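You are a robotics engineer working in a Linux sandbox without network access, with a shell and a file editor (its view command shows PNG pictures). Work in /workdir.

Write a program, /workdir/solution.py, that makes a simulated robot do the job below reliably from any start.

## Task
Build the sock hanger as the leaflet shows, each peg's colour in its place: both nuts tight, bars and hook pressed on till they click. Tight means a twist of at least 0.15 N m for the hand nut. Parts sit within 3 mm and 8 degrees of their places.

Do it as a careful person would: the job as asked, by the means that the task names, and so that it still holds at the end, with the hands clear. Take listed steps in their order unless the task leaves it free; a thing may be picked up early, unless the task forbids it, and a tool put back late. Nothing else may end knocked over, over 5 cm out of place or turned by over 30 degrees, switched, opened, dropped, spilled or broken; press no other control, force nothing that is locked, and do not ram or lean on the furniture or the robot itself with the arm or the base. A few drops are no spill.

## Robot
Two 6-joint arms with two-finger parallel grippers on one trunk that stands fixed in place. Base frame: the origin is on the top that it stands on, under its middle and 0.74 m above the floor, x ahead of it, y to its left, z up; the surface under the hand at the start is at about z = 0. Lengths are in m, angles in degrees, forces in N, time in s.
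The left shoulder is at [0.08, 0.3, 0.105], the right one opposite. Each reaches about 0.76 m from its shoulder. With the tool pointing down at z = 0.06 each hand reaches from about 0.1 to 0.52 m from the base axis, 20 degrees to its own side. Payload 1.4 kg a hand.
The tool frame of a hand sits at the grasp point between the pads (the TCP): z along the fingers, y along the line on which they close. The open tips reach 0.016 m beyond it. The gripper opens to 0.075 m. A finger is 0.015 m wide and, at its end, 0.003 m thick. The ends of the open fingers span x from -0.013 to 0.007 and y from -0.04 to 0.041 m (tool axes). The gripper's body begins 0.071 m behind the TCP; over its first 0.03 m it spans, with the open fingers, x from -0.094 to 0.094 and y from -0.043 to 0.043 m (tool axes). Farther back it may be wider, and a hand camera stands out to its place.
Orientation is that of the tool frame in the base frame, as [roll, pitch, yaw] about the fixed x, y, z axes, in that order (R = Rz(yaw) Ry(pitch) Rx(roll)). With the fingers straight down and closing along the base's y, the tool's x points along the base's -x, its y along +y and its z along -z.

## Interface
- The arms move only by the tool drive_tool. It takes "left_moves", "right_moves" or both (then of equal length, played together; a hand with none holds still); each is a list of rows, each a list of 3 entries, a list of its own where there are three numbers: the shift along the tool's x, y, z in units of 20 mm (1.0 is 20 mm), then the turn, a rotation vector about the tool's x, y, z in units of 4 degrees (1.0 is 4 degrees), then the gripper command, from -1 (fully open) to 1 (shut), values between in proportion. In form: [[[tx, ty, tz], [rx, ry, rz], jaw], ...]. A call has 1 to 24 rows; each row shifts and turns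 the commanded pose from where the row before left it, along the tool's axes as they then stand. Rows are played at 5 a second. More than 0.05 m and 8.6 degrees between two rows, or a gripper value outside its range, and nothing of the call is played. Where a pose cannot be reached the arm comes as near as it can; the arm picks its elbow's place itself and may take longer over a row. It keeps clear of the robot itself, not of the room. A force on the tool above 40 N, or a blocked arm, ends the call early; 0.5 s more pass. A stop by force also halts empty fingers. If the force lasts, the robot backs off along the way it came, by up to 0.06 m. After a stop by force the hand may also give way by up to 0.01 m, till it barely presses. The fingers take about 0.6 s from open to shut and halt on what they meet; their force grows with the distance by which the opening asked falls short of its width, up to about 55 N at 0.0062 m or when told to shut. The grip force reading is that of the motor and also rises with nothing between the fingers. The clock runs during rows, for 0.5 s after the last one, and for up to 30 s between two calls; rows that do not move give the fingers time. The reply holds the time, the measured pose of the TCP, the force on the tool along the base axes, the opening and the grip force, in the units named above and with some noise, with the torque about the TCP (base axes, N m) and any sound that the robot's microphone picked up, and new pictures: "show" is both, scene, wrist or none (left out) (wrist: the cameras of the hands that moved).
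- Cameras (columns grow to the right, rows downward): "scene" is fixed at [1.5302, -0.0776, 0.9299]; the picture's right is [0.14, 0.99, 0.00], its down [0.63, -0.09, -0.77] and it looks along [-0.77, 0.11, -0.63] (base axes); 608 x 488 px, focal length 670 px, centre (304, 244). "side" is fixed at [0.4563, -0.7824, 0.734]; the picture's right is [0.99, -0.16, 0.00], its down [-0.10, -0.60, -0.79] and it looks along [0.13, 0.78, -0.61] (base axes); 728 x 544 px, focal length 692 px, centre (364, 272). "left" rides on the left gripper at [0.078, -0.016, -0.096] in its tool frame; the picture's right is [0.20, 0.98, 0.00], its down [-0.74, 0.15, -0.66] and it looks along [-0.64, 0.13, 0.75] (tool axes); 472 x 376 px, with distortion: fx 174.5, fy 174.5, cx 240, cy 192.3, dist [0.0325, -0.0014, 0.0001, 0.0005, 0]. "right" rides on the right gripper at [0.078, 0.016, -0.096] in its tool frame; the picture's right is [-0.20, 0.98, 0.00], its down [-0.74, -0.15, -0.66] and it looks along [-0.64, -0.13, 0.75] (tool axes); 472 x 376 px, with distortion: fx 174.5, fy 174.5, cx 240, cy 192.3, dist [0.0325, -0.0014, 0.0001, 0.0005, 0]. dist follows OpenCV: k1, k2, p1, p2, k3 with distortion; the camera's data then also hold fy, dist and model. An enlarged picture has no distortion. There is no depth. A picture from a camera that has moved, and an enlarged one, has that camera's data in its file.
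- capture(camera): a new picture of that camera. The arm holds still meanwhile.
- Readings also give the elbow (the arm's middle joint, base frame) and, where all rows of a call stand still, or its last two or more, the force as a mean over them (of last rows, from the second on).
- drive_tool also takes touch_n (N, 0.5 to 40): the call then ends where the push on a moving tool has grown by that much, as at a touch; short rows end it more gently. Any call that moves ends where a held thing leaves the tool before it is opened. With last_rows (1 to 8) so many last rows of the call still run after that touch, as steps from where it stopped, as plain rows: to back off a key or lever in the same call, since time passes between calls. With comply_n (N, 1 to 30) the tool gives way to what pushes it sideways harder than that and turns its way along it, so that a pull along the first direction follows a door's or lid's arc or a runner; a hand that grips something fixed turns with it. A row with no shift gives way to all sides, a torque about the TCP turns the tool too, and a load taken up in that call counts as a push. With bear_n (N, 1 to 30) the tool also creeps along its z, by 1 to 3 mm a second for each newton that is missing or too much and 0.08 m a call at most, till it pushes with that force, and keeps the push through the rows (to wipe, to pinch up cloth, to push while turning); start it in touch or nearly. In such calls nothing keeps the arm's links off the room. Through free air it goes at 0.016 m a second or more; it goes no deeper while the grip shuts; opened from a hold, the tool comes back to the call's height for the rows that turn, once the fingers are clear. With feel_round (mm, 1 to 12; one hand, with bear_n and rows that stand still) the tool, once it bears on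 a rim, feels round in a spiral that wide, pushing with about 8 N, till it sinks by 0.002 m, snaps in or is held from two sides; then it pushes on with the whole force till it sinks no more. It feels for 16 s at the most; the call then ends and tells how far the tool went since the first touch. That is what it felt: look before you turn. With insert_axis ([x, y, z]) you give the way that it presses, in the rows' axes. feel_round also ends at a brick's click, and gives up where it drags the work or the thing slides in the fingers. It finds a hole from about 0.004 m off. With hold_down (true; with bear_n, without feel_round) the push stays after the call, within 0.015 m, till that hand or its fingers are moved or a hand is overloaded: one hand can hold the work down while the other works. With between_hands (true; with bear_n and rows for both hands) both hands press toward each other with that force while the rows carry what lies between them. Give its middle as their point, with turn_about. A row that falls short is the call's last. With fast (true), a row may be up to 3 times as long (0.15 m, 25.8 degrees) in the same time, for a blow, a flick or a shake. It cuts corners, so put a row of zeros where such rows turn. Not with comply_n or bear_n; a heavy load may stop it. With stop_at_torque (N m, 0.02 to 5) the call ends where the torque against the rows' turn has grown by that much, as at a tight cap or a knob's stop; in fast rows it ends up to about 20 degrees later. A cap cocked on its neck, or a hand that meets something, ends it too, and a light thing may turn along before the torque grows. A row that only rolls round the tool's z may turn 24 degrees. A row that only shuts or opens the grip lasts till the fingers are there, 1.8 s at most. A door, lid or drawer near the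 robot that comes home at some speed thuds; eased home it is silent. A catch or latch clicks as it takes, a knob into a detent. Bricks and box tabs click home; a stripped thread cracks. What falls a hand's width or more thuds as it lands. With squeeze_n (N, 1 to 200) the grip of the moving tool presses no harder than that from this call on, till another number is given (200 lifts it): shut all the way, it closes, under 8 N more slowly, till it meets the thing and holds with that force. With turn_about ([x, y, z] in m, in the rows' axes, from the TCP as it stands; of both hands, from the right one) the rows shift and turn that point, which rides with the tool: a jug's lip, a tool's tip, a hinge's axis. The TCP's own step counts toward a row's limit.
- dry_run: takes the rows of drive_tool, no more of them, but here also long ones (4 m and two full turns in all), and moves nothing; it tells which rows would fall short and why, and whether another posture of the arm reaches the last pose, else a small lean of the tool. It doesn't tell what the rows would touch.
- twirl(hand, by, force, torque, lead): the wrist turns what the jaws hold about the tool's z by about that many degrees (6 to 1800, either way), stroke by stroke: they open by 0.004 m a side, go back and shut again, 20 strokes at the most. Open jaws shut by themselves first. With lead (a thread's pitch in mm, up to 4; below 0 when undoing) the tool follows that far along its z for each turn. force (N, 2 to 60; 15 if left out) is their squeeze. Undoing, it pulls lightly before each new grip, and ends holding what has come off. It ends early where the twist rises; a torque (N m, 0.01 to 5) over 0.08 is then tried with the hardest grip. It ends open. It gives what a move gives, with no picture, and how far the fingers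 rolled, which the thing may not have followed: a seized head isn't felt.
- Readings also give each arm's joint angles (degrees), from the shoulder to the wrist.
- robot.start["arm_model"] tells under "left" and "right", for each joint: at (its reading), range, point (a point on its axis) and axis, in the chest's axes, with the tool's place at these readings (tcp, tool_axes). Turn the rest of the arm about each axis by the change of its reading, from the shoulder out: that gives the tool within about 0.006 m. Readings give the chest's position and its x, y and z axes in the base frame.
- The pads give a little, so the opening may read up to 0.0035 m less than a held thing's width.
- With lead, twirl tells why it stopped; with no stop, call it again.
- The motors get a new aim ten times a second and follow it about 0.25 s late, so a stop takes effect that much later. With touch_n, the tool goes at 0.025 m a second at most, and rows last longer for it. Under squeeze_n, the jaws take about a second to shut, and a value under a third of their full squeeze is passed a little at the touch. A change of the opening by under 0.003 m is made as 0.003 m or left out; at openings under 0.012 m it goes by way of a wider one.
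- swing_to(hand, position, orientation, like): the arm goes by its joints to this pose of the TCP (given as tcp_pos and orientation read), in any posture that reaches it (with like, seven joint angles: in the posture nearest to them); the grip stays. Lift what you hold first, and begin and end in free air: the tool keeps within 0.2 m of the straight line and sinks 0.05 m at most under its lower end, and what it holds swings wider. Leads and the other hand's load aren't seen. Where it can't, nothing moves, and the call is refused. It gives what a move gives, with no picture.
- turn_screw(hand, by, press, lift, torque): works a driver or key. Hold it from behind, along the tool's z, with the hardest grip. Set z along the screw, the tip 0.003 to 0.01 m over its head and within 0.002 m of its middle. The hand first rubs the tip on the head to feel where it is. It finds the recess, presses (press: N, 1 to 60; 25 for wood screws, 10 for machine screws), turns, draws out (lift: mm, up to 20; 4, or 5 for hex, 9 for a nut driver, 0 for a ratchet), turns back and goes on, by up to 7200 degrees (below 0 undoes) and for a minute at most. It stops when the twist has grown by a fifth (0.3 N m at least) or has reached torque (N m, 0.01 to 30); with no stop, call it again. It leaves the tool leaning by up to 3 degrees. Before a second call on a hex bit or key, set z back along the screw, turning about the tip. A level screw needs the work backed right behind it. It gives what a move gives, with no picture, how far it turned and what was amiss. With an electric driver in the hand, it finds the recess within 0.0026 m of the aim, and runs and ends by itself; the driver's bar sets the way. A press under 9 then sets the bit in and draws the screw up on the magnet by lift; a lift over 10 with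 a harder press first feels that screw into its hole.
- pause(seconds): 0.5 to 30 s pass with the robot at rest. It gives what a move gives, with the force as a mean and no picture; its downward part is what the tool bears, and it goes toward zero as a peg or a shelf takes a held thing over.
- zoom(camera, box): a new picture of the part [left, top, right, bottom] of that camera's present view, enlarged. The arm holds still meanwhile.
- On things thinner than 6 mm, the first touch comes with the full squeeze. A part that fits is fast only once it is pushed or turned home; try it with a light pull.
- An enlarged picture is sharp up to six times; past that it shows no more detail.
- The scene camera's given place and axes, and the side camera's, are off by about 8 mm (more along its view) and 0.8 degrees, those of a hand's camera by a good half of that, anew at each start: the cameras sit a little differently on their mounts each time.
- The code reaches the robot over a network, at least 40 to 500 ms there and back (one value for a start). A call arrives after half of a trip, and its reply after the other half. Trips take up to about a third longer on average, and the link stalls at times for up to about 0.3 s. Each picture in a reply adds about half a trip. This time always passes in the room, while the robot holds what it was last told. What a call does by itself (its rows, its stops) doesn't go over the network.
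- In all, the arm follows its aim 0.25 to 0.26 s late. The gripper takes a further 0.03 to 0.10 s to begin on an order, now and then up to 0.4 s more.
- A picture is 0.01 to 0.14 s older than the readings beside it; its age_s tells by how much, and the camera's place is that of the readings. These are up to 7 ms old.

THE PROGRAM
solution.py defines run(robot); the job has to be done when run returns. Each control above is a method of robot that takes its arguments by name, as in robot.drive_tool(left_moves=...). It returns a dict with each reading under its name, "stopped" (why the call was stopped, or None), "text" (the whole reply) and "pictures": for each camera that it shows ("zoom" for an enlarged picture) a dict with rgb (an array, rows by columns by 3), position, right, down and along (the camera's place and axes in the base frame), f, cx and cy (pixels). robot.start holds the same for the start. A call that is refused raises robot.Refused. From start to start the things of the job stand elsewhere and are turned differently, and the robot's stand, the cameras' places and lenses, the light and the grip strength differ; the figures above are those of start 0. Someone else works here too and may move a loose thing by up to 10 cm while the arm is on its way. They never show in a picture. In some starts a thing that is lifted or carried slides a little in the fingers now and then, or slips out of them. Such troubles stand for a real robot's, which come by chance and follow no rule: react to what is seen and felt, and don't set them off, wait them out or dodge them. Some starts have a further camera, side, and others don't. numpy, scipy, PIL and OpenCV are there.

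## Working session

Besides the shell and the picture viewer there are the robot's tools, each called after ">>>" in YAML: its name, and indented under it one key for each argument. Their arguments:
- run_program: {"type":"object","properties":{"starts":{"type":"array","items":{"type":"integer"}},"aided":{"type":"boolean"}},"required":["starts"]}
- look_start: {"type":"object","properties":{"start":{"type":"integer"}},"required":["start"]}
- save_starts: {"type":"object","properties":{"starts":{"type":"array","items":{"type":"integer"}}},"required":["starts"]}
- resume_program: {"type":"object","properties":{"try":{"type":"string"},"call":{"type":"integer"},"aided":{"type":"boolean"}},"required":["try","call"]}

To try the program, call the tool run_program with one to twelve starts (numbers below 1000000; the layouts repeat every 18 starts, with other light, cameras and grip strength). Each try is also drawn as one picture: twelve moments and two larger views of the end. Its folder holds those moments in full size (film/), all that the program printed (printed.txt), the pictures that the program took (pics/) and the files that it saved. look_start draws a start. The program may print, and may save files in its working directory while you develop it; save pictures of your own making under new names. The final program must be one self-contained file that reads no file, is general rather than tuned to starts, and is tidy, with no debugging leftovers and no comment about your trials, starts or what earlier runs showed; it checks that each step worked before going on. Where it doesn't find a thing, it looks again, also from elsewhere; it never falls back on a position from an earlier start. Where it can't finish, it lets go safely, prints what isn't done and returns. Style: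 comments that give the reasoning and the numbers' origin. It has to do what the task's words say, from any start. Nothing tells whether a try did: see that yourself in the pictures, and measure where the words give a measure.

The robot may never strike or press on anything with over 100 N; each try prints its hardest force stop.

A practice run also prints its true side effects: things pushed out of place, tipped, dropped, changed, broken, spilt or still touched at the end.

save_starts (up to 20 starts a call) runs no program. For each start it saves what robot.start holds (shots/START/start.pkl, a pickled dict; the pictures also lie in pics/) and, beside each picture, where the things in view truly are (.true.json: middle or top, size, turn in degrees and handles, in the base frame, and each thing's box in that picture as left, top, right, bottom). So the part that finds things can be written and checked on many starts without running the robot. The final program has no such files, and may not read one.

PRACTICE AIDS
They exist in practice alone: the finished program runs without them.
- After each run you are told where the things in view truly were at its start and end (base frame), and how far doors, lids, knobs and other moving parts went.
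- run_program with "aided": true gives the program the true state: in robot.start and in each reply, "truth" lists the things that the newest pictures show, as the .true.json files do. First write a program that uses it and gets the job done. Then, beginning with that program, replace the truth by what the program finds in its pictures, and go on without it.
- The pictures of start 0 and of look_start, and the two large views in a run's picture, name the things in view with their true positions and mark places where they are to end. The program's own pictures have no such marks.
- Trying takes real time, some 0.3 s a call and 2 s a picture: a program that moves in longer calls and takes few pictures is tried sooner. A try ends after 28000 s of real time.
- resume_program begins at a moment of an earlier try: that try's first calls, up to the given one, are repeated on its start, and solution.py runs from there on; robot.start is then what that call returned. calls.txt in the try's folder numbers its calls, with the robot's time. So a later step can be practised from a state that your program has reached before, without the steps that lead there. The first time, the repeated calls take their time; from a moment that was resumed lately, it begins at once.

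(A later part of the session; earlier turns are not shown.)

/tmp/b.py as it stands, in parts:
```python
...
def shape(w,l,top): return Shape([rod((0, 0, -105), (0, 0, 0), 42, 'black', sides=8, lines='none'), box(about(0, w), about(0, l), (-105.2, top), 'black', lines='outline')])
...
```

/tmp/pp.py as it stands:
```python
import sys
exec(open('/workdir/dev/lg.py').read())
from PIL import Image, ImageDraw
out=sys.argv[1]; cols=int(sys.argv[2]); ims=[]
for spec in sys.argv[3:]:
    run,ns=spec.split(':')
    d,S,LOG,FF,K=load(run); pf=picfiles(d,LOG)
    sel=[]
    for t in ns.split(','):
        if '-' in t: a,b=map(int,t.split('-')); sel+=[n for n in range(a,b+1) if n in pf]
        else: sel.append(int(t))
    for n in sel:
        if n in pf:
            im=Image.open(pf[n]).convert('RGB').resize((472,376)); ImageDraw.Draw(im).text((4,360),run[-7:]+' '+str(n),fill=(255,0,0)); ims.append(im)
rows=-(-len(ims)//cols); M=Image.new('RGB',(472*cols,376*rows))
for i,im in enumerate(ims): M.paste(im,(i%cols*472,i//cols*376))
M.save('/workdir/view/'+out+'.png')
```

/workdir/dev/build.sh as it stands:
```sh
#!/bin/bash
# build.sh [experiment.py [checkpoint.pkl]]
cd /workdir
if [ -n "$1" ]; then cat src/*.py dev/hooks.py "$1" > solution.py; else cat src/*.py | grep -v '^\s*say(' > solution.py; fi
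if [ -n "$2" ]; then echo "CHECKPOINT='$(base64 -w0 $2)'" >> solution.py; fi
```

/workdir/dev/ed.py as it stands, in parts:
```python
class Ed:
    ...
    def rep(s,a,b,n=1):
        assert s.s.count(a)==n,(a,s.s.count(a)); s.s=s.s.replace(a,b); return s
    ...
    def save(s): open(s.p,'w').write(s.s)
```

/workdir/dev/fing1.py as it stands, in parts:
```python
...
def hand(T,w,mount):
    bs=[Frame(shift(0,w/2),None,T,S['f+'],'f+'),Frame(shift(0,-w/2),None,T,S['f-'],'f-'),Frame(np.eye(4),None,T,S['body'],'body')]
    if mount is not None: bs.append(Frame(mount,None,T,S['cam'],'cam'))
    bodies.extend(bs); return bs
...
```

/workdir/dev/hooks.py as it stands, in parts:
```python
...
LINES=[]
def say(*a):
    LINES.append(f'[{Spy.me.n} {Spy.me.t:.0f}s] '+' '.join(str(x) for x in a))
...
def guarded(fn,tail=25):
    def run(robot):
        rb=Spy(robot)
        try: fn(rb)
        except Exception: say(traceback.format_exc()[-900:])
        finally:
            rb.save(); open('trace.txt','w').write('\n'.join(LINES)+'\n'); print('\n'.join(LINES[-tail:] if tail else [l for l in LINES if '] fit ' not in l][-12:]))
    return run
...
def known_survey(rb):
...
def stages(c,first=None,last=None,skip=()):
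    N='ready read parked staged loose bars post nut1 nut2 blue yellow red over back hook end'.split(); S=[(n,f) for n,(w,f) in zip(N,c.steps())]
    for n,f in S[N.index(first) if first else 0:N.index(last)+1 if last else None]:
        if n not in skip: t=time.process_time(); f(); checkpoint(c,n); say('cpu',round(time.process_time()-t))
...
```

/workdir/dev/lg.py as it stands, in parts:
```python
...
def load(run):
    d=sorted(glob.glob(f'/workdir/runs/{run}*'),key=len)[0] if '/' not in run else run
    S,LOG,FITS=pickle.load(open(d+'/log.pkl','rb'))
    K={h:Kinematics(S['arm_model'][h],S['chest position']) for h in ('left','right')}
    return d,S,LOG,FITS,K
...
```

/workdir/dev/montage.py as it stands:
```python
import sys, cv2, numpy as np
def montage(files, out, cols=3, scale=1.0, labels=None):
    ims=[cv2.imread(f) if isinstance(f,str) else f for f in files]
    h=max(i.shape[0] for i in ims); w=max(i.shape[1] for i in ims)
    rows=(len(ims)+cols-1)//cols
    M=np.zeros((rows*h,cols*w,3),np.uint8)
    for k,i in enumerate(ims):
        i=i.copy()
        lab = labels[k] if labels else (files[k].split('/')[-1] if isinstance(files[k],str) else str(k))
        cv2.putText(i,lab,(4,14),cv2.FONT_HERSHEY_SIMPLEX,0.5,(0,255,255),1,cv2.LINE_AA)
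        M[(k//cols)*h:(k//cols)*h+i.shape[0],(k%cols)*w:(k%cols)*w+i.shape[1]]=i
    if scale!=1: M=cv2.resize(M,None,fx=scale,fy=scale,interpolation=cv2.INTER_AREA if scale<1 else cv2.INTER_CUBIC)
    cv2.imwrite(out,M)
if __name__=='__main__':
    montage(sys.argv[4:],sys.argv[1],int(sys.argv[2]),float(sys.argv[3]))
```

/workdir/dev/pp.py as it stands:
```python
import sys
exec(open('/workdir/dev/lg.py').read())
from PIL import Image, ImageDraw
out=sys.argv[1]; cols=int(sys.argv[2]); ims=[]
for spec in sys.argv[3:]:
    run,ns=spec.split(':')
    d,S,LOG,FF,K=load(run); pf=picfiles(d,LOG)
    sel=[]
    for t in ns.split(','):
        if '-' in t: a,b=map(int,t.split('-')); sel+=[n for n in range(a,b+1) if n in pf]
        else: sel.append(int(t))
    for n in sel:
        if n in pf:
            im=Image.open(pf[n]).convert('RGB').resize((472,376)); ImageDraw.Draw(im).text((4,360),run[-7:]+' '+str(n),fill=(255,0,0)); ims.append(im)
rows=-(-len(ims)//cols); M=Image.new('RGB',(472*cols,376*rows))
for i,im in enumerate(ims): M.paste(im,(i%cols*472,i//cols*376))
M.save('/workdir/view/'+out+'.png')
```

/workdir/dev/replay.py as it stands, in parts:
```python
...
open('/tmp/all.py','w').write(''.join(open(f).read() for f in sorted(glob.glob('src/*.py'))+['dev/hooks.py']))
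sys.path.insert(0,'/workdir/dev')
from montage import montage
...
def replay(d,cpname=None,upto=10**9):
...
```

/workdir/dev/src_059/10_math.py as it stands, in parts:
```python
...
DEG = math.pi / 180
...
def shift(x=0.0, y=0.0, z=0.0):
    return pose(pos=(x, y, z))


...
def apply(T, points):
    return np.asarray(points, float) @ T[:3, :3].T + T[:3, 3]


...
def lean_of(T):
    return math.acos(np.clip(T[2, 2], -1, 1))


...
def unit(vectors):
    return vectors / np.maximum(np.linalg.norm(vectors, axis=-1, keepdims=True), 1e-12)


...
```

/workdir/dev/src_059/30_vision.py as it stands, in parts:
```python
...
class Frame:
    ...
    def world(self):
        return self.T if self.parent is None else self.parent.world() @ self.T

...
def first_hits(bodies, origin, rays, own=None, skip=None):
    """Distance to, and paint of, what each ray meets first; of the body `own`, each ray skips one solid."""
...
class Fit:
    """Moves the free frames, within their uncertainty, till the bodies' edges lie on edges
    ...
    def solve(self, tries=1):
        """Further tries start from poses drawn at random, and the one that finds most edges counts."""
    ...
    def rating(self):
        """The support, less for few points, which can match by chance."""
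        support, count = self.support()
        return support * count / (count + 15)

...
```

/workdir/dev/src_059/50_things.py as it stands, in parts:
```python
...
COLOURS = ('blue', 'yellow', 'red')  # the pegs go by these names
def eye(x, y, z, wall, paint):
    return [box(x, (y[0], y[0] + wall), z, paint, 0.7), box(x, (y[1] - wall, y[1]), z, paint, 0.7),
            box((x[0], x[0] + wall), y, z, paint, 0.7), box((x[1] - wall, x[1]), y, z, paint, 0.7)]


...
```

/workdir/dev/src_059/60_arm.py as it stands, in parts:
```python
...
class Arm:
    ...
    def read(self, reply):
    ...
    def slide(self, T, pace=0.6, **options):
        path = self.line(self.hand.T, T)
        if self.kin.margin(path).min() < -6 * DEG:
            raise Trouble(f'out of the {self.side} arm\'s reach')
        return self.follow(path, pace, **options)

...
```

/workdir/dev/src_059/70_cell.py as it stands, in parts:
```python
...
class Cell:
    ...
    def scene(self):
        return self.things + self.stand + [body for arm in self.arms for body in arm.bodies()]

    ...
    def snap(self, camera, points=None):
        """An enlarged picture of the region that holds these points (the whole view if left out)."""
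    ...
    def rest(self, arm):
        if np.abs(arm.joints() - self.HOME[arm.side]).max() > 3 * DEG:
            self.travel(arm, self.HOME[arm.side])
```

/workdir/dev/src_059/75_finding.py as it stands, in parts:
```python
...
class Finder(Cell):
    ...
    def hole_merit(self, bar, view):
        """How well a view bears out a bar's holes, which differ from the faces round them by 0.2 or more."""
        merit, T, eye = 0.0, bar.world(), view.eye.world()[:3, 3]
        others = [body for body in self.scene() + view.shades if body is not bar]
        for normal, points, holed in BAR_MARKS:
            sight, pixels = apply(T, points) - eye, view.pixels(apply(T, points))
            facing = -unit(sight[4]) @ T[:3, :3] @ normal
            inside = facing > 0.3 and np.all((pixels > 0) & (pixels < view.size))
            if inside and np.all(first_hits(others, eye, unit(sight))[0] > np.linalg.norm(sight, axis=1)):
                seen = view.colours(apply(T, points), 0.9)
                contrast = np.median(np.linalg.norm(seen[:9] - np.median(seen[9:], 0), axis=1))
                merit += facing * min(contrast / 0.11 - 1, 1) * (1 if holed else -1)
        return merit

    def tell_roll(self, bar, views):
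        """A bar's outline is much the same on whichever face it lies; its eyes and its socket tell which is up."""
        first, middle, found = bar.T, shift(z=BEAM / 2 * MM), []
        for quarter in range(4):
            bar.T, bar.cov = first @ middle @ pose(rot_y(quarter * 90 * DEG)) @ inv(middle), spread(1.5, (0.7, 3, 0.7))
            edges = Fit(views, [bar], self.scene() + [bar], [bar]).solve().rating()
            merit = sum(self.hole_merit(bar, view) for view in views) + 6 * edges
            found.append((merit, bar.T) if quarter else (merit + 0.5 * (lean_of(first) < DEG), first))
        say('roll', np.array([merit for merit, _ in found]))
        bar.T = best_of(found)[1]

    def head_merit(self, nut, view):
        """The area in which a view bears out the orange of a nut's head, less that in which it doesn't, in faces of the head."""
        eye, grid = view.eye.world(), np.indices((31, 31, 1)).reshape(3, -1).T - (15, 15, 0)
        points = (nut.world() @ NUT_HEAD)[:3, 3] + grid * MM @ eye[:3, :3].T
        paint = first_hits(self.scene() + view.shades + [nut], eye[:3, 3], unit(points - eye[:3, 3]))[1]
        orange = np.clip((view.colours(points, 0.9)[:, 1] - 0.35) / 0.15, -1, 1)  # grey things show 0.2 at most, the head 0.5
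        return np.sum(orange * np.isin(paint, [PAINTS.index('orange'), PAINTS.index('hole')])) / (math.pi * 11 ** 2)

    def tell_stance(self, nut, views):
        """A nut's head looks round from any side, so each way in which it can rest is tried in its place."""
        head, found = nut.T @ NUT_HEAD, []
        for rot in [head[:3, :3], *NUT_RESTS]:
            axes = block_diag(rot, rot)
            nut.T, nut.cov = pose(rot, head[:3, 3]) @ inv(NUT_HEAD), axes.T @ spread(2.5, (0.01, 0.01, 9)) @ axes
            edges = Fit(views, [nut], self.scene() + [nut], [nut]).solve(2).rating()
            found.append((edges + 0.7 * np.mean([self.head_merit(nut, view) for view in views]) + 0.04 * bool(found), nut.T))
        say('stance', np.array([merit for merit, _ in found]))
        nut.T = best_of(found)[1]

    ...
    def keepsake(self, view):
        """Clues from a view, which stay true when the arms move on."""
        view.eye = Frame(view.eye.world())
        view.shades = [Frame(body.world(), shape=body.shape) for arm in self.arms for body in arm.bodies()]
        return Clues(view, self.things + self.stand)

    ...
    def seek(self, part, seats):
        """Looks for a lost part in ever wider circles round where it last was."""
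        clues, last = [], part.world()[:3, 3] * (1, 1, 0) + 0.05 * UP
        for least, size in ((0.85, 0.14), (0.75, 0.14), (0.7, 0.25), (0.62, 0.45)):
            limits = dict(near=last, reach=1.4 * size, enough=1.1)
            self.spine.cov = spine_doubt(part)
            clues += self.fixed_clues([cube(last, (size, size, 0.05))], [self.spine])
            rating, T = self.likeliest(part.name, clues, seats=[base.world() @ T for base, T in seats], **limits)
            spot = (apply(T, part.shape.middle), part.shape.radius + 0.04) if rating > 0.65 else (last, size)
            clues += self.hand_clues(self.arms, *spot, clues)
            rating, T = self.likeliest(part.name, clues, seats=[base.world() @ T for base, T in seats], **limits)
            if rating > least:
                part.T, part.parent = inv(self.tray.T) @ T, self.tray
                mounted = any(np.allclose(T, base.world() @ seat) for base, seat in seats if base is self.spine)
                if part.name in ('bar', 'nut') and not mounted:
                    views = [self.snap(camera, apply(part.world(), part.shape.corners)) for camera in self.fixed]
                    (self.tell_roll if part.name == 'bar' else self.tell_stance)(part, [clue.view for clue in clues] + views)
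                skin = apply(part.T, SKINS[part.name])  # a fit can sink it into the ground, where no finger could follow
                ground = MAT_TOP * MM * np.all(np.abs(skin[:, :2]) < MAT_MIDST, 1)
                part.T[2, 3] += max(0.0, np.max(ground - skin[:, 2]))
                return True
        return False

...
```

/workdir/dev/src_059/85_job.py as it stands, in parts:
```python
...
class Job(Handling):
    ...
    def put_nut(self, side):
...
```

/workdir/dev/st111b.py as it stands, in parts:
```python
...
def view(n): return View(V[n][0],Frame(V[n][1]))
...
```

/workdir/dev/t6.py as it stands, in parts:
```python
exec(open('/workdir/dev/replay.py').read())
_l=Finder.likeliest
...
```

View /workdir/view/m102.png

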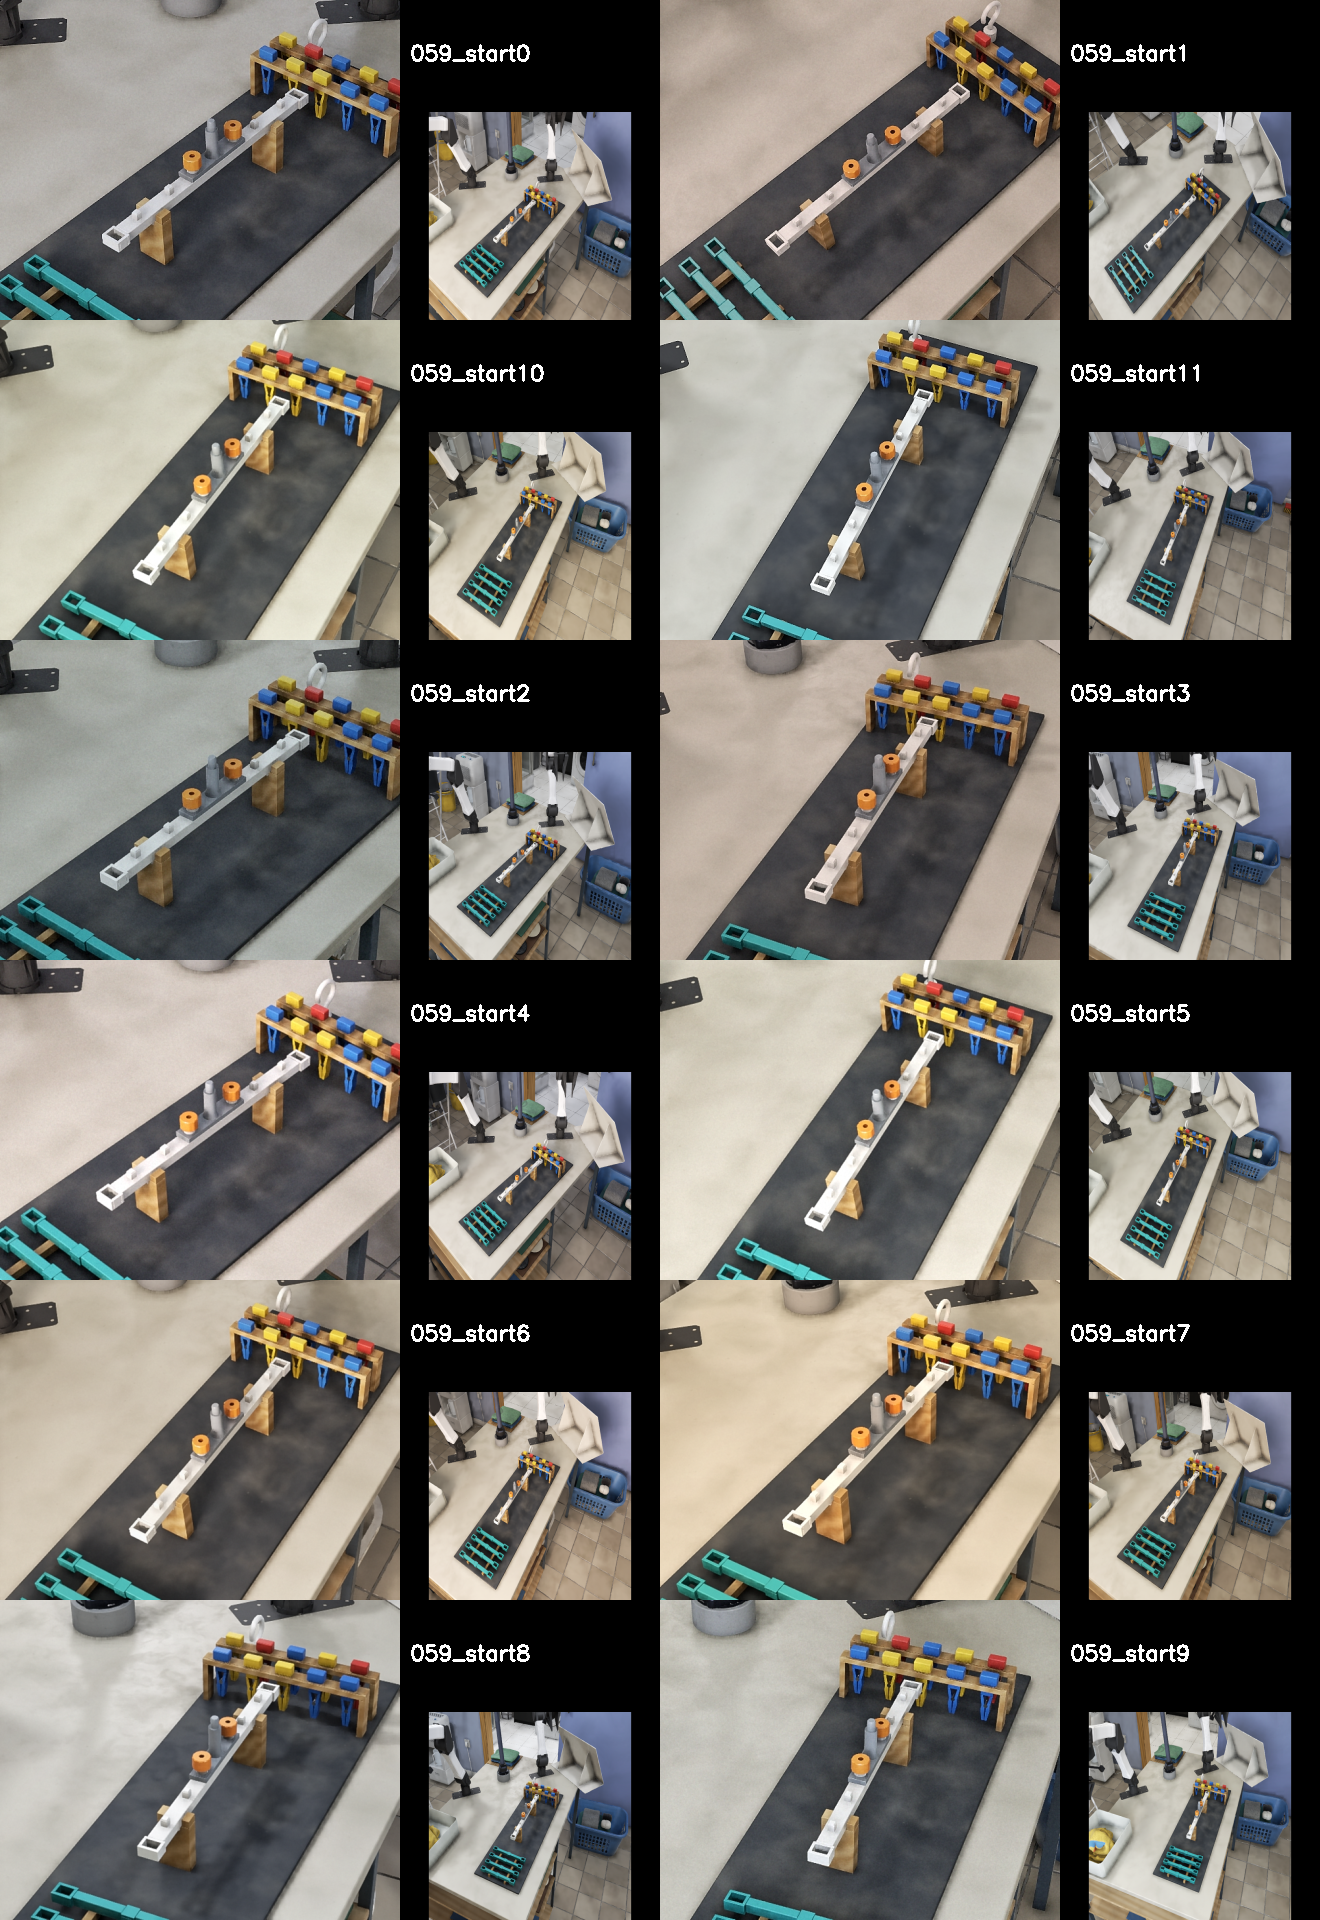

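```bash
cd /workdir; awk '{n=substr($1,2)+0} n>=115&&n<=160' runs/059_start10/trace.txt | cut -c1-200 | head -90; python3 dev/pp.py m103 4 059_start10:120-133
```

```text
[115 203s] fit 143 0.84/727 left:1.8,0.1 cam:0.4,0.0 post:1.0,0.5(0.93/178) spine:0.2,0.0(0.93/200) cpu0.4
[115 203s] post [-0.88 -0.49 -0.23 -0.46 -0.   -0.12] spine [ 0.17  0.32  0.5  -0.29 -0.03  0.02]
[115 203s] checkpoint post
[115 203s] cpu 6
[115 203s] plan nut 2.6 670 [('right', [35.0, -195.0, 0.0], (47, 105), 113), ('right', [38.0, 0.0, 106.0], (47, 90), 52)]
[119 218s] fit 144 0.68/584 right:1.8,0.3 cam:0.2,0.0 nut:2.2,0.1(0.07/75) cpu0.4
[119 218s] TROUBLE the nut is not where it was
[123 220s] fit 145 0.87/1924 tray:0.9,0.0(0.91/811) cpu0.6
[123 220s] tray [-0.87 -0.21 -0.    0.   -0.01  0.  ]
[125 220s] fit 146 0.00/0 blue:0.0,0.0(0.00/0) cpu0.0
[125 220s] fit 147 0.00/0 blue:0.0,0.0(0.00/0) cpu0.0
[125 220s] fit 148 1.00/37 blue:1.5,1.7(1.00/37) cpu0.2
[125 220s] fit 149 0.00/0 blue:0.0,0.0(0.00/0) cpu0.0
[125 220s] fit 150 0.00/0 yellow:0.0,0.0(0.00/0) cpu0.0
[125 220s] fit 151 0.00/0 yellow:0.0,0.0(0.00/0) cpu0.0
[125 220s] fit 152 0.00/0 yellow:0.0,0.0(0.00/0) cpu0.0
[125 220s] fit 153 0.00/0 yellow:0.0,0.0(0.00/0) cpu0.0
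[125 220s] fit 154 0.00/0 red:0.0,0.0(0.00/0) cpu0.0
[125 220s] fit 155 0.00/0 red:0.0,0.0(0.00/0) cpu0.0
[125 220s] fit 156 0.98/59 bar:0.6,0.3(0.98/59) cpu0.0
[125 220s] fit 157 1.00/3 bar:0.2,0.2(1.00/3) cpu0.0
[125 220s] fit 158 0.00/0 bar:0.0,0.0(0.00/0) cpu0.0
[125 220s] fit 159 0.00/0 bar:0.0,0.0(0.00/0) cpu0.0
[125 220s] fit 160 0.00/43 BAD[0.0, 0.0] nut:0.0,0.0(0.00/43) cpu0.0
[125 220s] fit 161 0.00/0 hook:0.0,0.0(0.00/0) cpu0.0
[125 220s] strays ['nut']
[126 220s] fit 162 0.99/309 cam:0.8,0.0 spine:0.3,0.1(0.99/99) cpu0.1
[127 220s] fit 163 0.96/359 cam:0.3,0.0 spine:0.1,0.2(0.99/107) cpu0.1
[127 220s] fit 164 0.17/46 BAD[0.17, 0.18] nut:0.5,0.2(0.17/46) cpu0.0
[127 220s] fit 165 1.00/4 nut:2.1,0.1(1.00/4) cpu0.0
[127 220s] fit 166 1.00/2 nut:2.0,0.3(1.00/2) cpu0.0
[127 220s] fit 167 0.00/0 nut:3.3,1.3(0.00/0) cpu0.0
[127 220s] fit 168 1.00/1 nut:2.7,0.0(1.00/1) cpu0.0
[127 220s] fit 169 1.00/1 nut:2.7,0.0(1.00/1) cpu0.0
[127 220s] fit 170 1.00/2 nut:3.3,0.5(1.00/2) cpu0.0
[127 220s] fit 171 0.00/0 nut:2.0,0.0(0.00/0) cpu0.0
[127 220s] fit 172 0.00/0 nut:2.0,0.0(0.00/0) cpu0.0
[127 220s] fit 173 1.00/1 nut:3.2,0.0(1.00/1) cpu0.0
[127 220s] fit 174 1.00/1 nut:2.4,0.3(1.00/1) cpu0.0
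[127 220s] fit 175 1.00/4 nut:0.1,0.4(1.00/4) cpu0.0
[127 220s] fit 176 0.00/0 nut:0.2,2.0(0.00/0) cpu0.0
[127 220s] fit 177 1.00/1 nut:0.0,0.1(1.00/1) cpu0.0
[127 220s] fit 178 0.00/0 nut:0.1,0.5(0.00/0) cpu0.0
[127 220s] fit 179 1.00/2 nut:3.1,0.7(1.00/2) cpu0.0
[127 220s] fit 180 1.00/1 nut:2.7,0.7(1.00/1) cpu0.0
[127 220s] fit 181 1.00/1 nut:2.1,1.5(1.00/1) cpu0.0
[127 220s] fit 182 0.00/0 nut:2.9,0.0(0.00/0) cpu0.0
[127 220s] fit 183 0.00/0 nut:2.9,0.0(0.00/0) cpu0.0
[127 220s] fit 184 1.00/2 nut:1.3,1.0(1.00/2) cpu0.0
[127 220s] fit 185 1.00/2 nut:2.6,2.6(1.00/2) cpu0.0
[127 220s] fit 186 1.00/2 nut:2.6,2.6(1.00/2) cpu0.0
[127 220s] fit 187 1.00/2 nut:0.8,0.5(1.00/2) cpu0.0
[127 220s] fit 188 1.00/2 nut:1.3,1.9(1.00/2) cpu0.0
[127 220s] fit 189 0.33/3 nut:0.5,6.4(0.33/3) cpu0.1
[127 220s] fit 190 1.00/2 nut:0.2,0.4(1.00/2) cpu0.1
[127 220s] fit 191 0.00/0 nut:1.2,1.2(0.00/0) cpu0.0
[127 220s] fit 192 1.00/1 nut:0.0,0.3(1.00/1) cpu0.1
[127 220s] fit 193 0.57/47 nut:2.4,1.3(0.57/47) cpu0.0
[127 220s] fit 194 0.64/70 nut:2.5,3.5(0.64/70) cpu0.0
[127 220s] fit 195 0.55/60 nut:2.7,1.9(0.55/60) cpu0.0
[127 220s] fit 196 0.55/60 nut:2.7,1.9(0.55/60) cpu0.0
[127 220s] fit 197 0.53/55 nut:2.0,6.1(0.53/55) cpu0.0
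[127 220s] fit 198 0.53/55 nut:2.0,6.1(0.53/55) cpu0.0
[127 220s] fit 199 0.56/70 nut:1.0,1.1(0.56/70) cpu0.0
[127 220s] fit 200 0.42/57 nut:3.5,1.7(0.42/57) cpu0.0
[127 220s] fit 201 0.40/50 BAD[0.36, 0.45] nut:1.9,2.4(0.40/50) cpu0.0
[127 220s] fit 202 0.59/68 nut:3.4,5.0(0.59/68) cpu0.0
[127 220s] fit 203 0.64/59 nut:4.8,14.5(0.64/59) cpu0.1
[127 220s] fit 204 0.67/51 nut:3.0,12.2(0.67/51) cpu0.1
[127 220s] fit 205 0.62/61 nut:3.0,15.1(0.62/61) cpu0.1
[127 220s] fit 206 0.51/59 nut:3.8,16.7(0.51/59) cpu0.1
[127 220s] fit 207 0.47/72 nut:0.7,5.9(0.47/72) cpu0.0
[127 220s] fit 208 0.44/66 nut:1.4,4.3(0.44/66) cpu0.0
[127 220s] fit 209 0.43/74 nut:1.5,3.6(0.43/74) cpu0.0
[127 220s] fit 210 0.49/55 nut:0.8,0.5(0.49/55) cpu0.0
[127 220s] fit 211 0.54/52 nut:1.6,0.6(0.54/52) cpu0.0
[127 220s] fit 212 0.32/63 BAD[0.3, 0.33] nut:5.1,10.9(0.32/63) cpu0.0
[127 220s] fit 213 0.47/47 nut:2.6,1.0(0.47/47) cpu0.0
[127 220s] fit 214 0.39/51 BAD[0.44, 0.35] nut:6.2,19.6(0.39/51) cpu0.0
[127 220s] fit 215 0.35/51 BAD[0.4, 0.31] nut:1.0,2.5(0.35/51) cpu0.0
[127 220s] fit 216 0.35/51 BAD[0.4, 0.31] nut:1.0,2.5(0.35/51) cpu0.0
[127 220s] fit 217 0.73/49 nut:2.7,29.5(0.73/49) cpu0.0
[127 220s] fit 218 0.51/51 nut:5.9,29.4(0.51/51) cpu0.0
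[127 220s] fit 219 0.67/49 nut:3.3,31.2(0.67/49) cpu0.0
[127 220s] fit 220 0.63/46 nut:4.8,35.0(0.63/46) cpu0.0
[127 220s] locate nut 0.95 [ 113.79 -210.59    0.01   -0.02    0.   -109.47]
[131 239s] fit 221 0.78/229 left:2.9,0.4 cpu0.2
[131 239s] fit 222 0.17/46 BAD[0.17, 0.18, 0.0] nut:0.5,0.2(0.17/46) cpu0.0
[131 239s] fit 223 1.00/4 nut:2.4,0.2(1.00/4) cpu0.0
[131 239s] fit 224 1.00/1 nut:2.6,0.0(1.00/1) cpu0.1
```

View /workdir/view/m103.png

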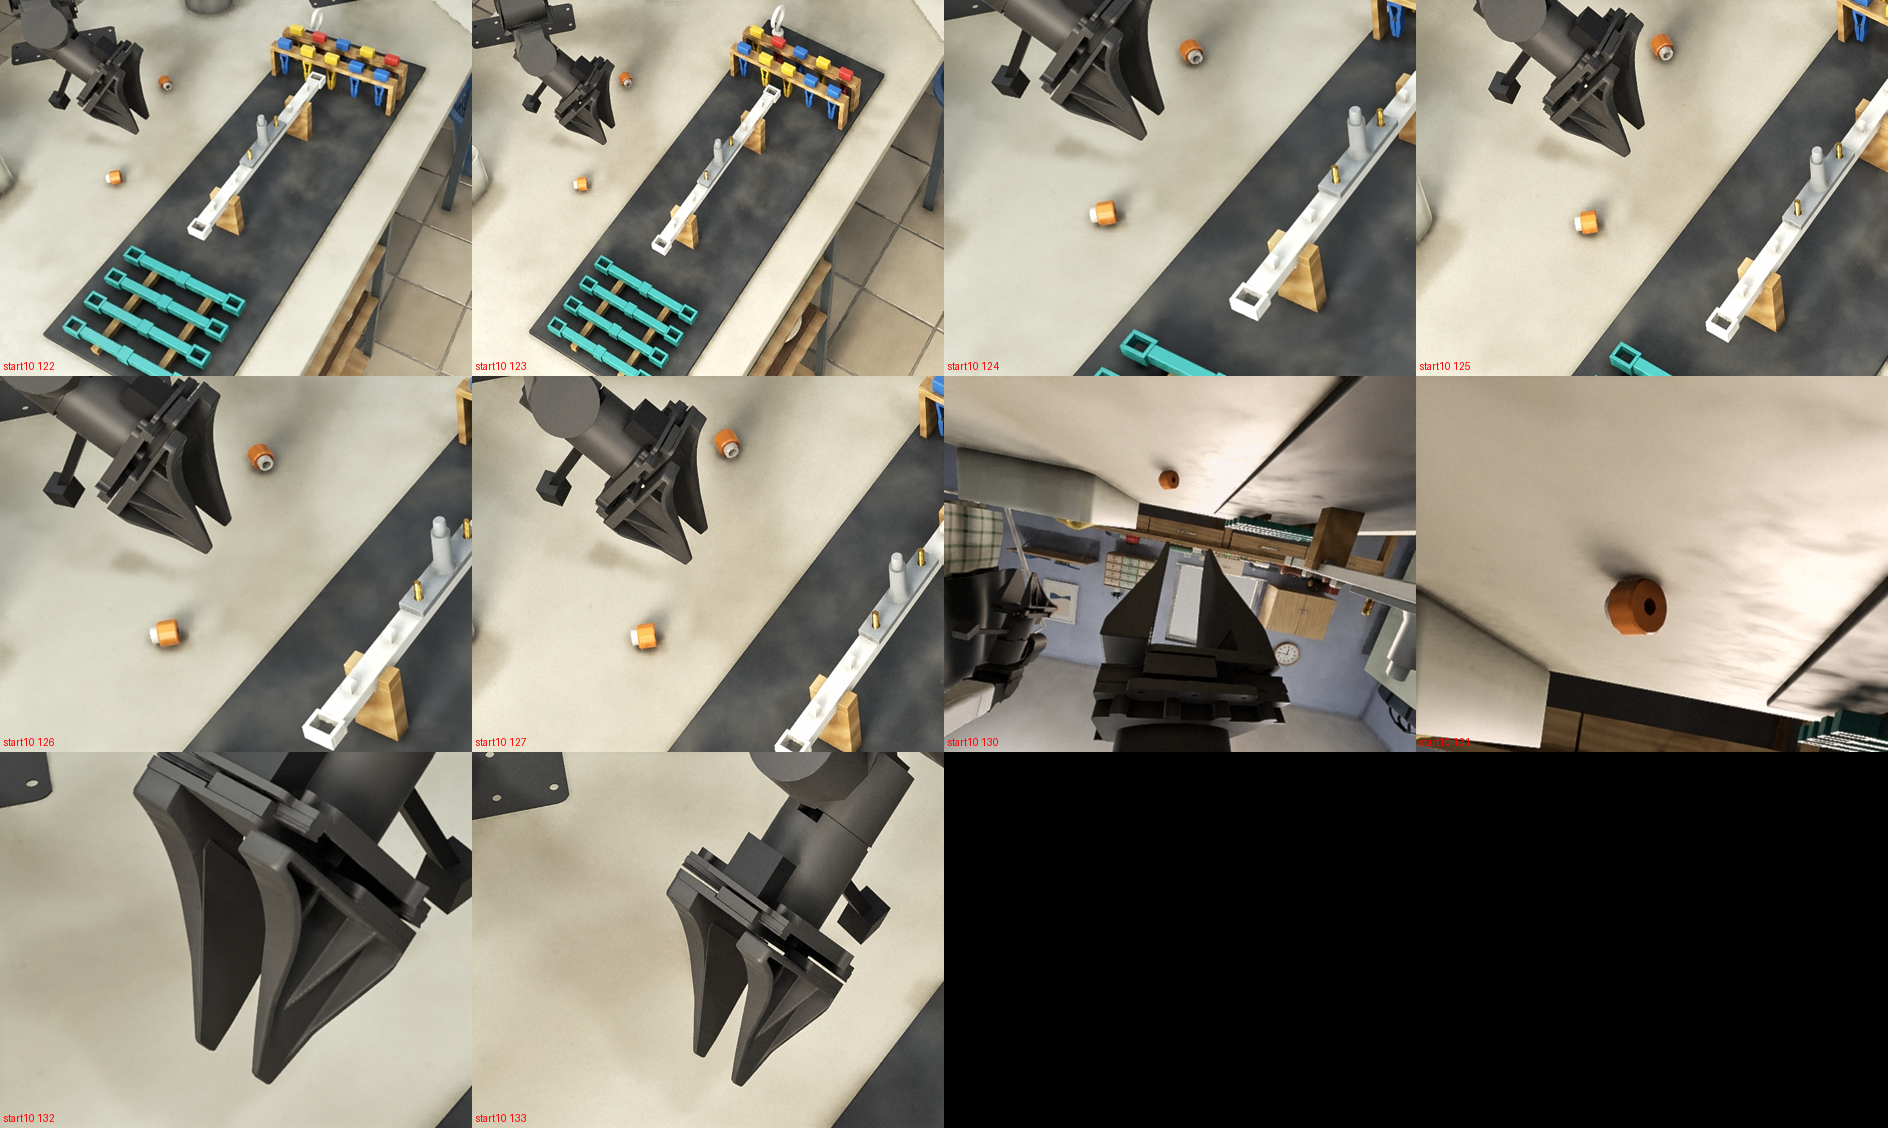

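```bash
cd /workdir; grep -n "shades" src/*.py; cat dev/replay.py; python3 - <<'E'
import sys; sys.path.insert(0,'/workdir/dev')
from ed import Ed
e=Ed('src/75_finding.py')
e.rep("others = [body for body in self.scene() + view.shades if body is not bar]","others = self.things + self.stand + view.shades")
e.rep("edges = Fit(views, [bar], self.scene() + [bar], [bar]).solve().rating()","edges = Fit(views, [bar], self.things + self.stand + [bar], [bar]).solve().rating()")
e.rep("paint = first_hits(self.scene() + view.shades + [nut], eye[:3, 3], unit(points - eye[:3, 3]))[1]","paint = first_hits(self.things + self.stand + view.shades + [nut], eye[:3, 3], unit(points - eye[:3, 3]))[1]")
e.rep("edges = Fit(views, [nut], self.scene() + [nut], [nut]).solve(2).rating()","edges = Fit(views, [nut], self.things + self.stand + [nut], [nut]).solve(2).rating()")
e.rep("""                    views = [self.snap(camera, apply(part.world(), part.shape.corners)) for camera in self.fixed]
                    (self.tell_roll if part.name == 'bar' else self.tell_stance)(part, [clue.view for clue in clues] + views)
""","""                    clues += [self.keepsake(self.snap(camera, apply(part.world(), part.shape.corners))) for camera in self.fixed]
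                    (self.tell_roll if part.name == 'bar' else self.tell_stance)(part, [clue.view for clue in clues])
""")
e.save()
E
```

```text
src/30_vision.py:47:        self.blurred, self.shades = {}, []
src/30_vision.py:216:            scene = [body for body in self.scene + view.shades if view.shows(body)]
src/75_finding.py:24:        self.explain(list(known) + view.shades)
src/75_finding.py:360:        others = [body for body in self.scene() + view.shades if body is not bar]
src/75_finding.py:386:        paint = first_hits(self.scene() + view.shades + [nut], eye[:3, 3], unit(points - eye[:3, 3]))[1]
src/75_finding.py:414:        view.shades = [Frame(body.world(), shape=body.shape) for arm in self.arms for body in arm.bodies()]
"""Replays a logged run offline: calls get the logged replies, whatever their arguments."""
import sys,os,glob,json,pickle
os.chdir('/workdir')
exec(compile(''.join(open(f).read() for f in sorted(glob.glob('src/*.py'))+['dev/hooks.py']),'/tmp/all.py','exec'))
open('/tmp/all.py','w').write(''.join(open(f).read() for f in sorted(glob.glob('src/*.py'))+['dev/hooks.py']))
sys.path.insert(0,'/workdir/dev')
from montage import montage
class End(BaseException): pass
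NOSIDE=['046']
def rgb(f): return cv2.imread(f)[:,:,::-1].copy()
class Replay:
    class Refused(Exception): pass
    def __init__(s,d,upto=10**9):
        s.d=d=d if '/' in d else 'runs/'+d; S,s.log,s.fits=pickle.load(open(d+'/log.pkl','rb')); s.i=0; s.upto=upto
        S['pictures']={os.path.basename(f)[4:-4]:dict(json.load(open(f[:-4]+'.json')),rgb=rgb(f)) for f in glob.glob(d+'/pics/000_*.png')}
        if os.path.basename(d)[:3] in NOSIDE: S['pictures'].pop('side',None)
        s.start=S
        fs=sorted(glob.glob(d+'/pics/*_zoom.png'),key=lambda f:int(os.path.basename(f).split('_')[0])); ns=[e[0] for e in s.log if e[1]=='zoom']
        s.files=dict(zip(ns,fs[len(fs)-len(ns):]))
    def seek(s,n): s.i=[e[0] for e in s.log].index(n+1)
    def __getattr__(s,name):
        if name.startswith('__'): raise AttributeError(name)
        def g(**kw):
            if s.i>=len(s.log) or s.log[s.i][0]>s.upto: raise End('end of log')
            n,nm,k,r,note=s.log[s.i]
            if nm!=name or k.get('camera')!=kw.get('camera'): raise End(f'diverged at {n}: logged {nm} {k.get("camera")}, asked {name} {kw.get("camera")}')
            s.i+=1; r=dict(r)
            if nm=='zoom': r['pictures']={'zoom':dict(r['pictures']['zoom'],rgb=rgb(s.files[n]))}
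            return r
        return g
def replay(d,cpname=None,upto=10**9):
    global CHECKPOINT
    LINES.clear(); LOG.clear(); FITS.clear()
    r=Replay(d,upto); rb=Spy(r)
    if cpname:
        CHECKPOINT=base64.b64encode(open(cpname if '/' in cpname else f'{r.d}/cp_{cpname}.pkl','rb').read()); c=restore(rb)
        if rb.n<r.log[-1][0]: r.seek(rb.n)
    else: c=Job(rb); rb.cell=c
    return c
def checkpoint(c,name): pass
def overlay(view,bodies,scene,scale=1,spacing=3):
    im=cv2.resize(view.rgb[:,:,::-1].copy(),None,fx=scale,fy=scale,interpolation=cv2.INTER_CUBIC)
    scene=[b for b in scene if view.shows(b)]
    for b in bodies:
        if not view.shows(b): continue
        o=Outline(view,b,scene,spacing/scale)
        for (u,v),pl in zip(o.start,o.plain):
            im[min(int((v+.5)*scale),im.shape[0]-1),min(int((u+.5)*scale),im.shape[1]-1)]=(0,255,0) if pl else (255,0,255)
    return im
def put(a,q,w=None):
    q=a.joints(q) if np.ndim(q)==2 else q
    a.q=a.reading_for(q); a.q=a.reading_for(q); a.place()
    if w is not None:
        a.width=w
        for f,s in zip(a.fingers,(-1,1)): f.T=shift(y=s*w/2)
```

```bash
cd /workdir; cat > /tmp/t2.py <<'E'
exec(open('/workdir/dev/replay.py').read())
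_ts=Finder.tell_stance
def ts(self,nut,views):
    _ts(self,nut,views); say('  ->',(nut.T[:3,3]*1e3).round(),round(lean_of(nut.T)/DEG),round(math.atan2(nut.T[1,2],nut.T[0,2])/DEG))
Finder.tell_stance=ts
for s in sys.argv[1:]:
    c=replay('059_start'+s,'post',upto=200)
    try: c.put_nut(1)
    except End as e: print(s,e)
    print('\n'.join(l[:200] for l in LINES if 'stance' in l or '->' in l or 'locate' in l),flush=True)
E
export OMP_NUM_THREADS=1 OPENBLAS_NUM_THREADS=1; (python3 /tmp/t2.py 10 4 > /tmp/a.txt 2>&1 &); timeout 500 python3 /tmp/t2.py 8 9 1; sleep 5; cat /tmp/a.txt
```

```text
Trying again, as the nut is not where it was.
8 end of log
[130 251s] locate nut 1.03 [  82.95 -151.06    9.82   71.07   56.19  -34.81]
[134 270s] locate nut 0.83 [  85.98 -163.81   -5.4     3.36    2.95   22.26]
[136 270s] locate nut 0.88 [-150.92 -256.41    9.6  -108.82   -5.9   -80.91]
[139 301s] locate nut 0.97 [  85.31 -164.78   -5.93    4.31    5.34  116.14]
[141 301s] stance [1.02 0.94 0.51 1.32 1.31 1.32 0.61 0.67 0.64 0.87 0.88 0.53 0.52 0.69 1.3 ]
[141 301s]   -> [  83. -151.   10.] 90 -75
[143 301s] locate nut 0.87 [-150.61 -256.42   10.32   51.31  101.53   95.34]
[146 332s] locate nut 0.83 [-150.02 -257.58    9.72  -14.82   93.17   52.68]
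[148 332s] locate nut 1.09 [-127.84 -238.81   10.68   83.28  -40.39  -40.38]
[152 363s] locate nut 0.82 [-150.54 -256.95   10.26   52.87   99.04  100.12]
[154 363s] stance [0.81 0.81 0.36 0.61 0.62 0.64 0.77 0.86 0.8  0.58 0.65 0.63 1.26 1.29 1.3 ]
[154 363s]   -> [-128. -239.   10.] 90 -142
[178 433s] locate nut 0.62 [ -20.88 -100.97    7.99   -0.02    0.01 -133.41]
[182 454s] locate nut 1.07 [ -20.19 -100.87    8.     -0.01    0.01  -85.65]
[184 454s] stance [1.29 1.32 1.01 0.65 0.65 0.73 0.78 0.77 0.73 0.8  0.8  0.78 0.75 0.74 0.75]
[184 454s]   -> [ -20. -101.    8.] 0 67
Trying again, as the nut is not where it was.
9 end of log
[134 294s] locate nut 0.98 [ -86.34 -235.73    8.63   37.54   89.33  101.76]
[138 315s] locate nut 0.98 [  96.73 -180.94    0.08    0.06    0.03  143.66]
[140 315s] stance [0.53 0.55 0.37 0.76 0.8  0.74 0.2  0.34 0.35 1.   1.   0.99 0.36 0.35 0.37]
[140 315s]   -> [  98. -196.   10.] 90 112
[142 315s] locate nut 1.11 [ -86.2  -235.83    8.45  -28.11   75.72   35.27]
[145 345s] locate nut 0.87 [ -81.77 -225.98    1.18    4.71   34.97   19.58]
[147 345s] stance [1.38 1.26 0.8  0.8  0.79 1.13 1.   1.38 1.45 1.16 0.79 1.   0.82 1.   1.02]
[147 345s]   -> [ -87. -239.    9.] 90 51
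[176 405s] locate nut 1.13 [ 50.65   3.73 111.08  -0.02   0.07 -10.89]
[179 419s] locate nut 1.17 [ 37.79  -0.12 103.32   0.44   0.3  179.95]
Trying again, as the nut is not where it was.
1 end of log
[133 260s] locate nut 1.1 [ -90.25 -292.1     0.     -0.01    0.02  -30.31]
[137 277s] locate nut 1.01 [  11.11 -144.16    0.01    0.02    0.02   75.97]
[139 277s] stance [0.68 0.66 0.29 1.07 0.34 0.39 0.52 0.37 0.36 0.48 0.33 0.28 0.41 0.42 1.1 ]
[139 277s]   -> [  15. -134.   10.] 90 -111
[141 277s] locate nut 1.13 [ -90.49 -292.31    0.      0.02    0.02   72.94]
[144 301s] locate nut 1.02 [ -90.32 -292.06    0.     -0.03    0.01 -165.04]
[146 301s] stance [1.51 1.57 1.05 1.14 0.93 0.85 1.01 1.36 1.36 1.36 1.08 0.95 0.91 1.18 1.11]
[146 301s]   -> [ -90. -291.    1.] 0 97
[170 366s] locate nut 1.03 [ -57.32  -97.89    8.      0.     -0.   -119.96]
[173 382s] locate nut 1.21 [ -57.32  -97.89    8.      0.     -0.   -119.96]
[175 382s] stance [1.42 1.48 0.99 0.93 0.82 0.78 0.79 1.   0.98 0.94 0.82 0.72 0.72 0.95 0.95]
[175 382s]   -> [-57. -98.   8.] 0 -151
Trying again, as the nut is not where it was.
10 diverged at 149: logged pause None, asked drive_tool None
[127 220s] locate nut 0.95 [ 113.79 -210.59    0.01   -0.02    0.   -109.47]
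[131 239s] locate nut 0.91 [-105.93 -275.97    0.      0.02    0.01  165.69]
[133 239s] stance [0.23 0.31 0.24 0.81 0.27 0.24 0.31 0.27 0.38 0.38 0.06 0.12 0.28 0.76 0.82]
[133 239s]   -> [-100. -265.   12.] 90 -122
[135 239s] locate nut 0.86 [ 113.32 -209.91    0.01    0.01    0.02   75.55]
[138 260s] locate nut 0.79 [ 113.45 -210.25    0.01   -0.02    0.01  -94.19]
[140 260s] locate nut 0.85 [ 113.67 -210.49    0.01    0.      0.02   70.16]
[144 296s] locate nut 0.81 [ 113.38 -210.91    0.01   -0.02    0.   -108.53]
[146 296s] stance [0.87 0.83 0.57 1.04 1.04 0.96 0.6  0.82 0.79 1.29 1.29 1.28 1.03 0.71 0.72]
[146 296s]   -> [ 120. -225.   10.] 90 130
4 diverged at 118: logged zoom scene, asked zoom side
```

```bash
cd /workdir; cat dev/e30.py; grep -c "" runs/049_start19/trace.txt; ls runs | grep -E "^049"; grep -l "side" runs/049*/calls.txt | wc -l; grep -l "side" runs/046*/calls.txt | wc -l
```

```text
def main(rb):
    rb.start=dict(rb.start,pictures={k:v for k,v in rb.start['pictures'].items() if k!='side'})
    c=Job(rb); rb.cell=c
    try: stages(c)
    except Exception:
        say(traceback.format_exc()[-700:]); checkpoint(c,'fail'); c.give_up()
run=guarded(main,2)
7528
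049_start19
049_start28
049_start29
049_start482345
049_start500
049_start57
049_start593456
049_start617
049_start715678
049_start999999
0
0
```

```bash
cd /workdir; python3 - <<'E'
import pickle,glob,collections
for d in sorted(glob.glob('runs/04[69]_*'))[::4]:
    S,L,F=pickle.load(open(d+'/log.pkl','rb')); print(d,collections.Counter(e[2].get('camera') for e in L if e[1]=='zoom'))
E
export OMP_NUM_THREADS=1 OPENBLAS_NUM_THREADS=1; rm -rf dev/src_060; cp -r src dev/src_060
cat > /tmp/m.py <<'E'
def main(rb):
    c=known_survey(rb); c.colours=COLOURS; left,right=c.arms; c.fixed=c.fixed[:1]
    left.slide(shift(z=0.04) @ left.hand.T); right.slide(shift(0, -0.01, 0.03) @ right.hand.T); c.rest(right)
    stages(c,'parked')
run=guarded(main,2)
E
dev/build.sh /tmp/m.py; timeout 560 python3 dev/mock.py 1; grep -E "plan (bar|nut|post)|TROUB" /tmp/trace.txt | cut -c1-220
```

```text
runs/046_start18 Counter({'scene': 62, 'right': 51, 'left': 23})
runs/046_start23 Counter({'scene': 141, 'left': 89, 'right': 85})
runs/046_start28 Counter({'scene': 6})
runs/049_start29 Counter({'side': 108, 'right': 91, 'left': 82, 'scene': 68})
runs/049_start593456 Counter({'scene': 48, 'side': 47, 'left': 24, 'right': 2})
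[681 738s] checkpoint end
[681 738s] cpu 1
mock ok: calls 681 pictures 267 time 738 cpu 139.0
[24 46s] plan nut 0.9 190 [('left', [-30.0, 100.0, 8.0], (38, 10), 62), ('left', [1.0, -191.0, 0.0], (38, -17), 65)]
[42 67s] plan nut 1.1 107 [('left', [30.0, 100.0, 8.0], (47, 10), 56), ('left', [-87.0, -211.0, 0.0], (47, -17), 103)]
[66 97s] plan bar 2.2 26 [('right', [223.0, 0.0, 20.0], (53, 90), 52), ('right', [-135.0, 0.0, 91.0], (53, 90), 88)]
[88 115s] plan bar 3.0 58 [('right', [264.0, 0.0, 20.0], (56, 90), 42), ('right', [-80.0, 0.0, 91.0], (56, 90), 91)]
[110 134s] plan bar 4.5 38 [('right', [305.0, 0.0, 20.0], (50, 90), 36), ('right', [80.0, 0.0, 91.0], (50, 90), 84)]
[134 154s] plan bar 7.5 30 [('right', [346.0, 0.0, 20.0], (56, 90), 39), ('right', [135.0, -0.0, 91.0], (56, 90), 82)]
[246 255s] plan post 2.0 188 [('left', [-335.0, 55.0, 8.0], (50, 60), 140), ('left', [0.0, 0.0, 89.0], (50, -30), 40)]
[271 282s] plan nut 2.5 658 [('right', [1.0, -191.0, 0.0], (47, 23), 112), ('right', [38.0, 0.0, 105.0], (47, 90), 56)]
[309 329s] plan nut 2.3 559 [('left', [-87.0, -211.0, 0.0], (38, -17), 92), ('left', [-38.0, 0.0, 105.0], (38, 10), 56)]
```

```bash
cd /workdir; dev/build.sh dev/e30.py
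```

```text
(no output)
```

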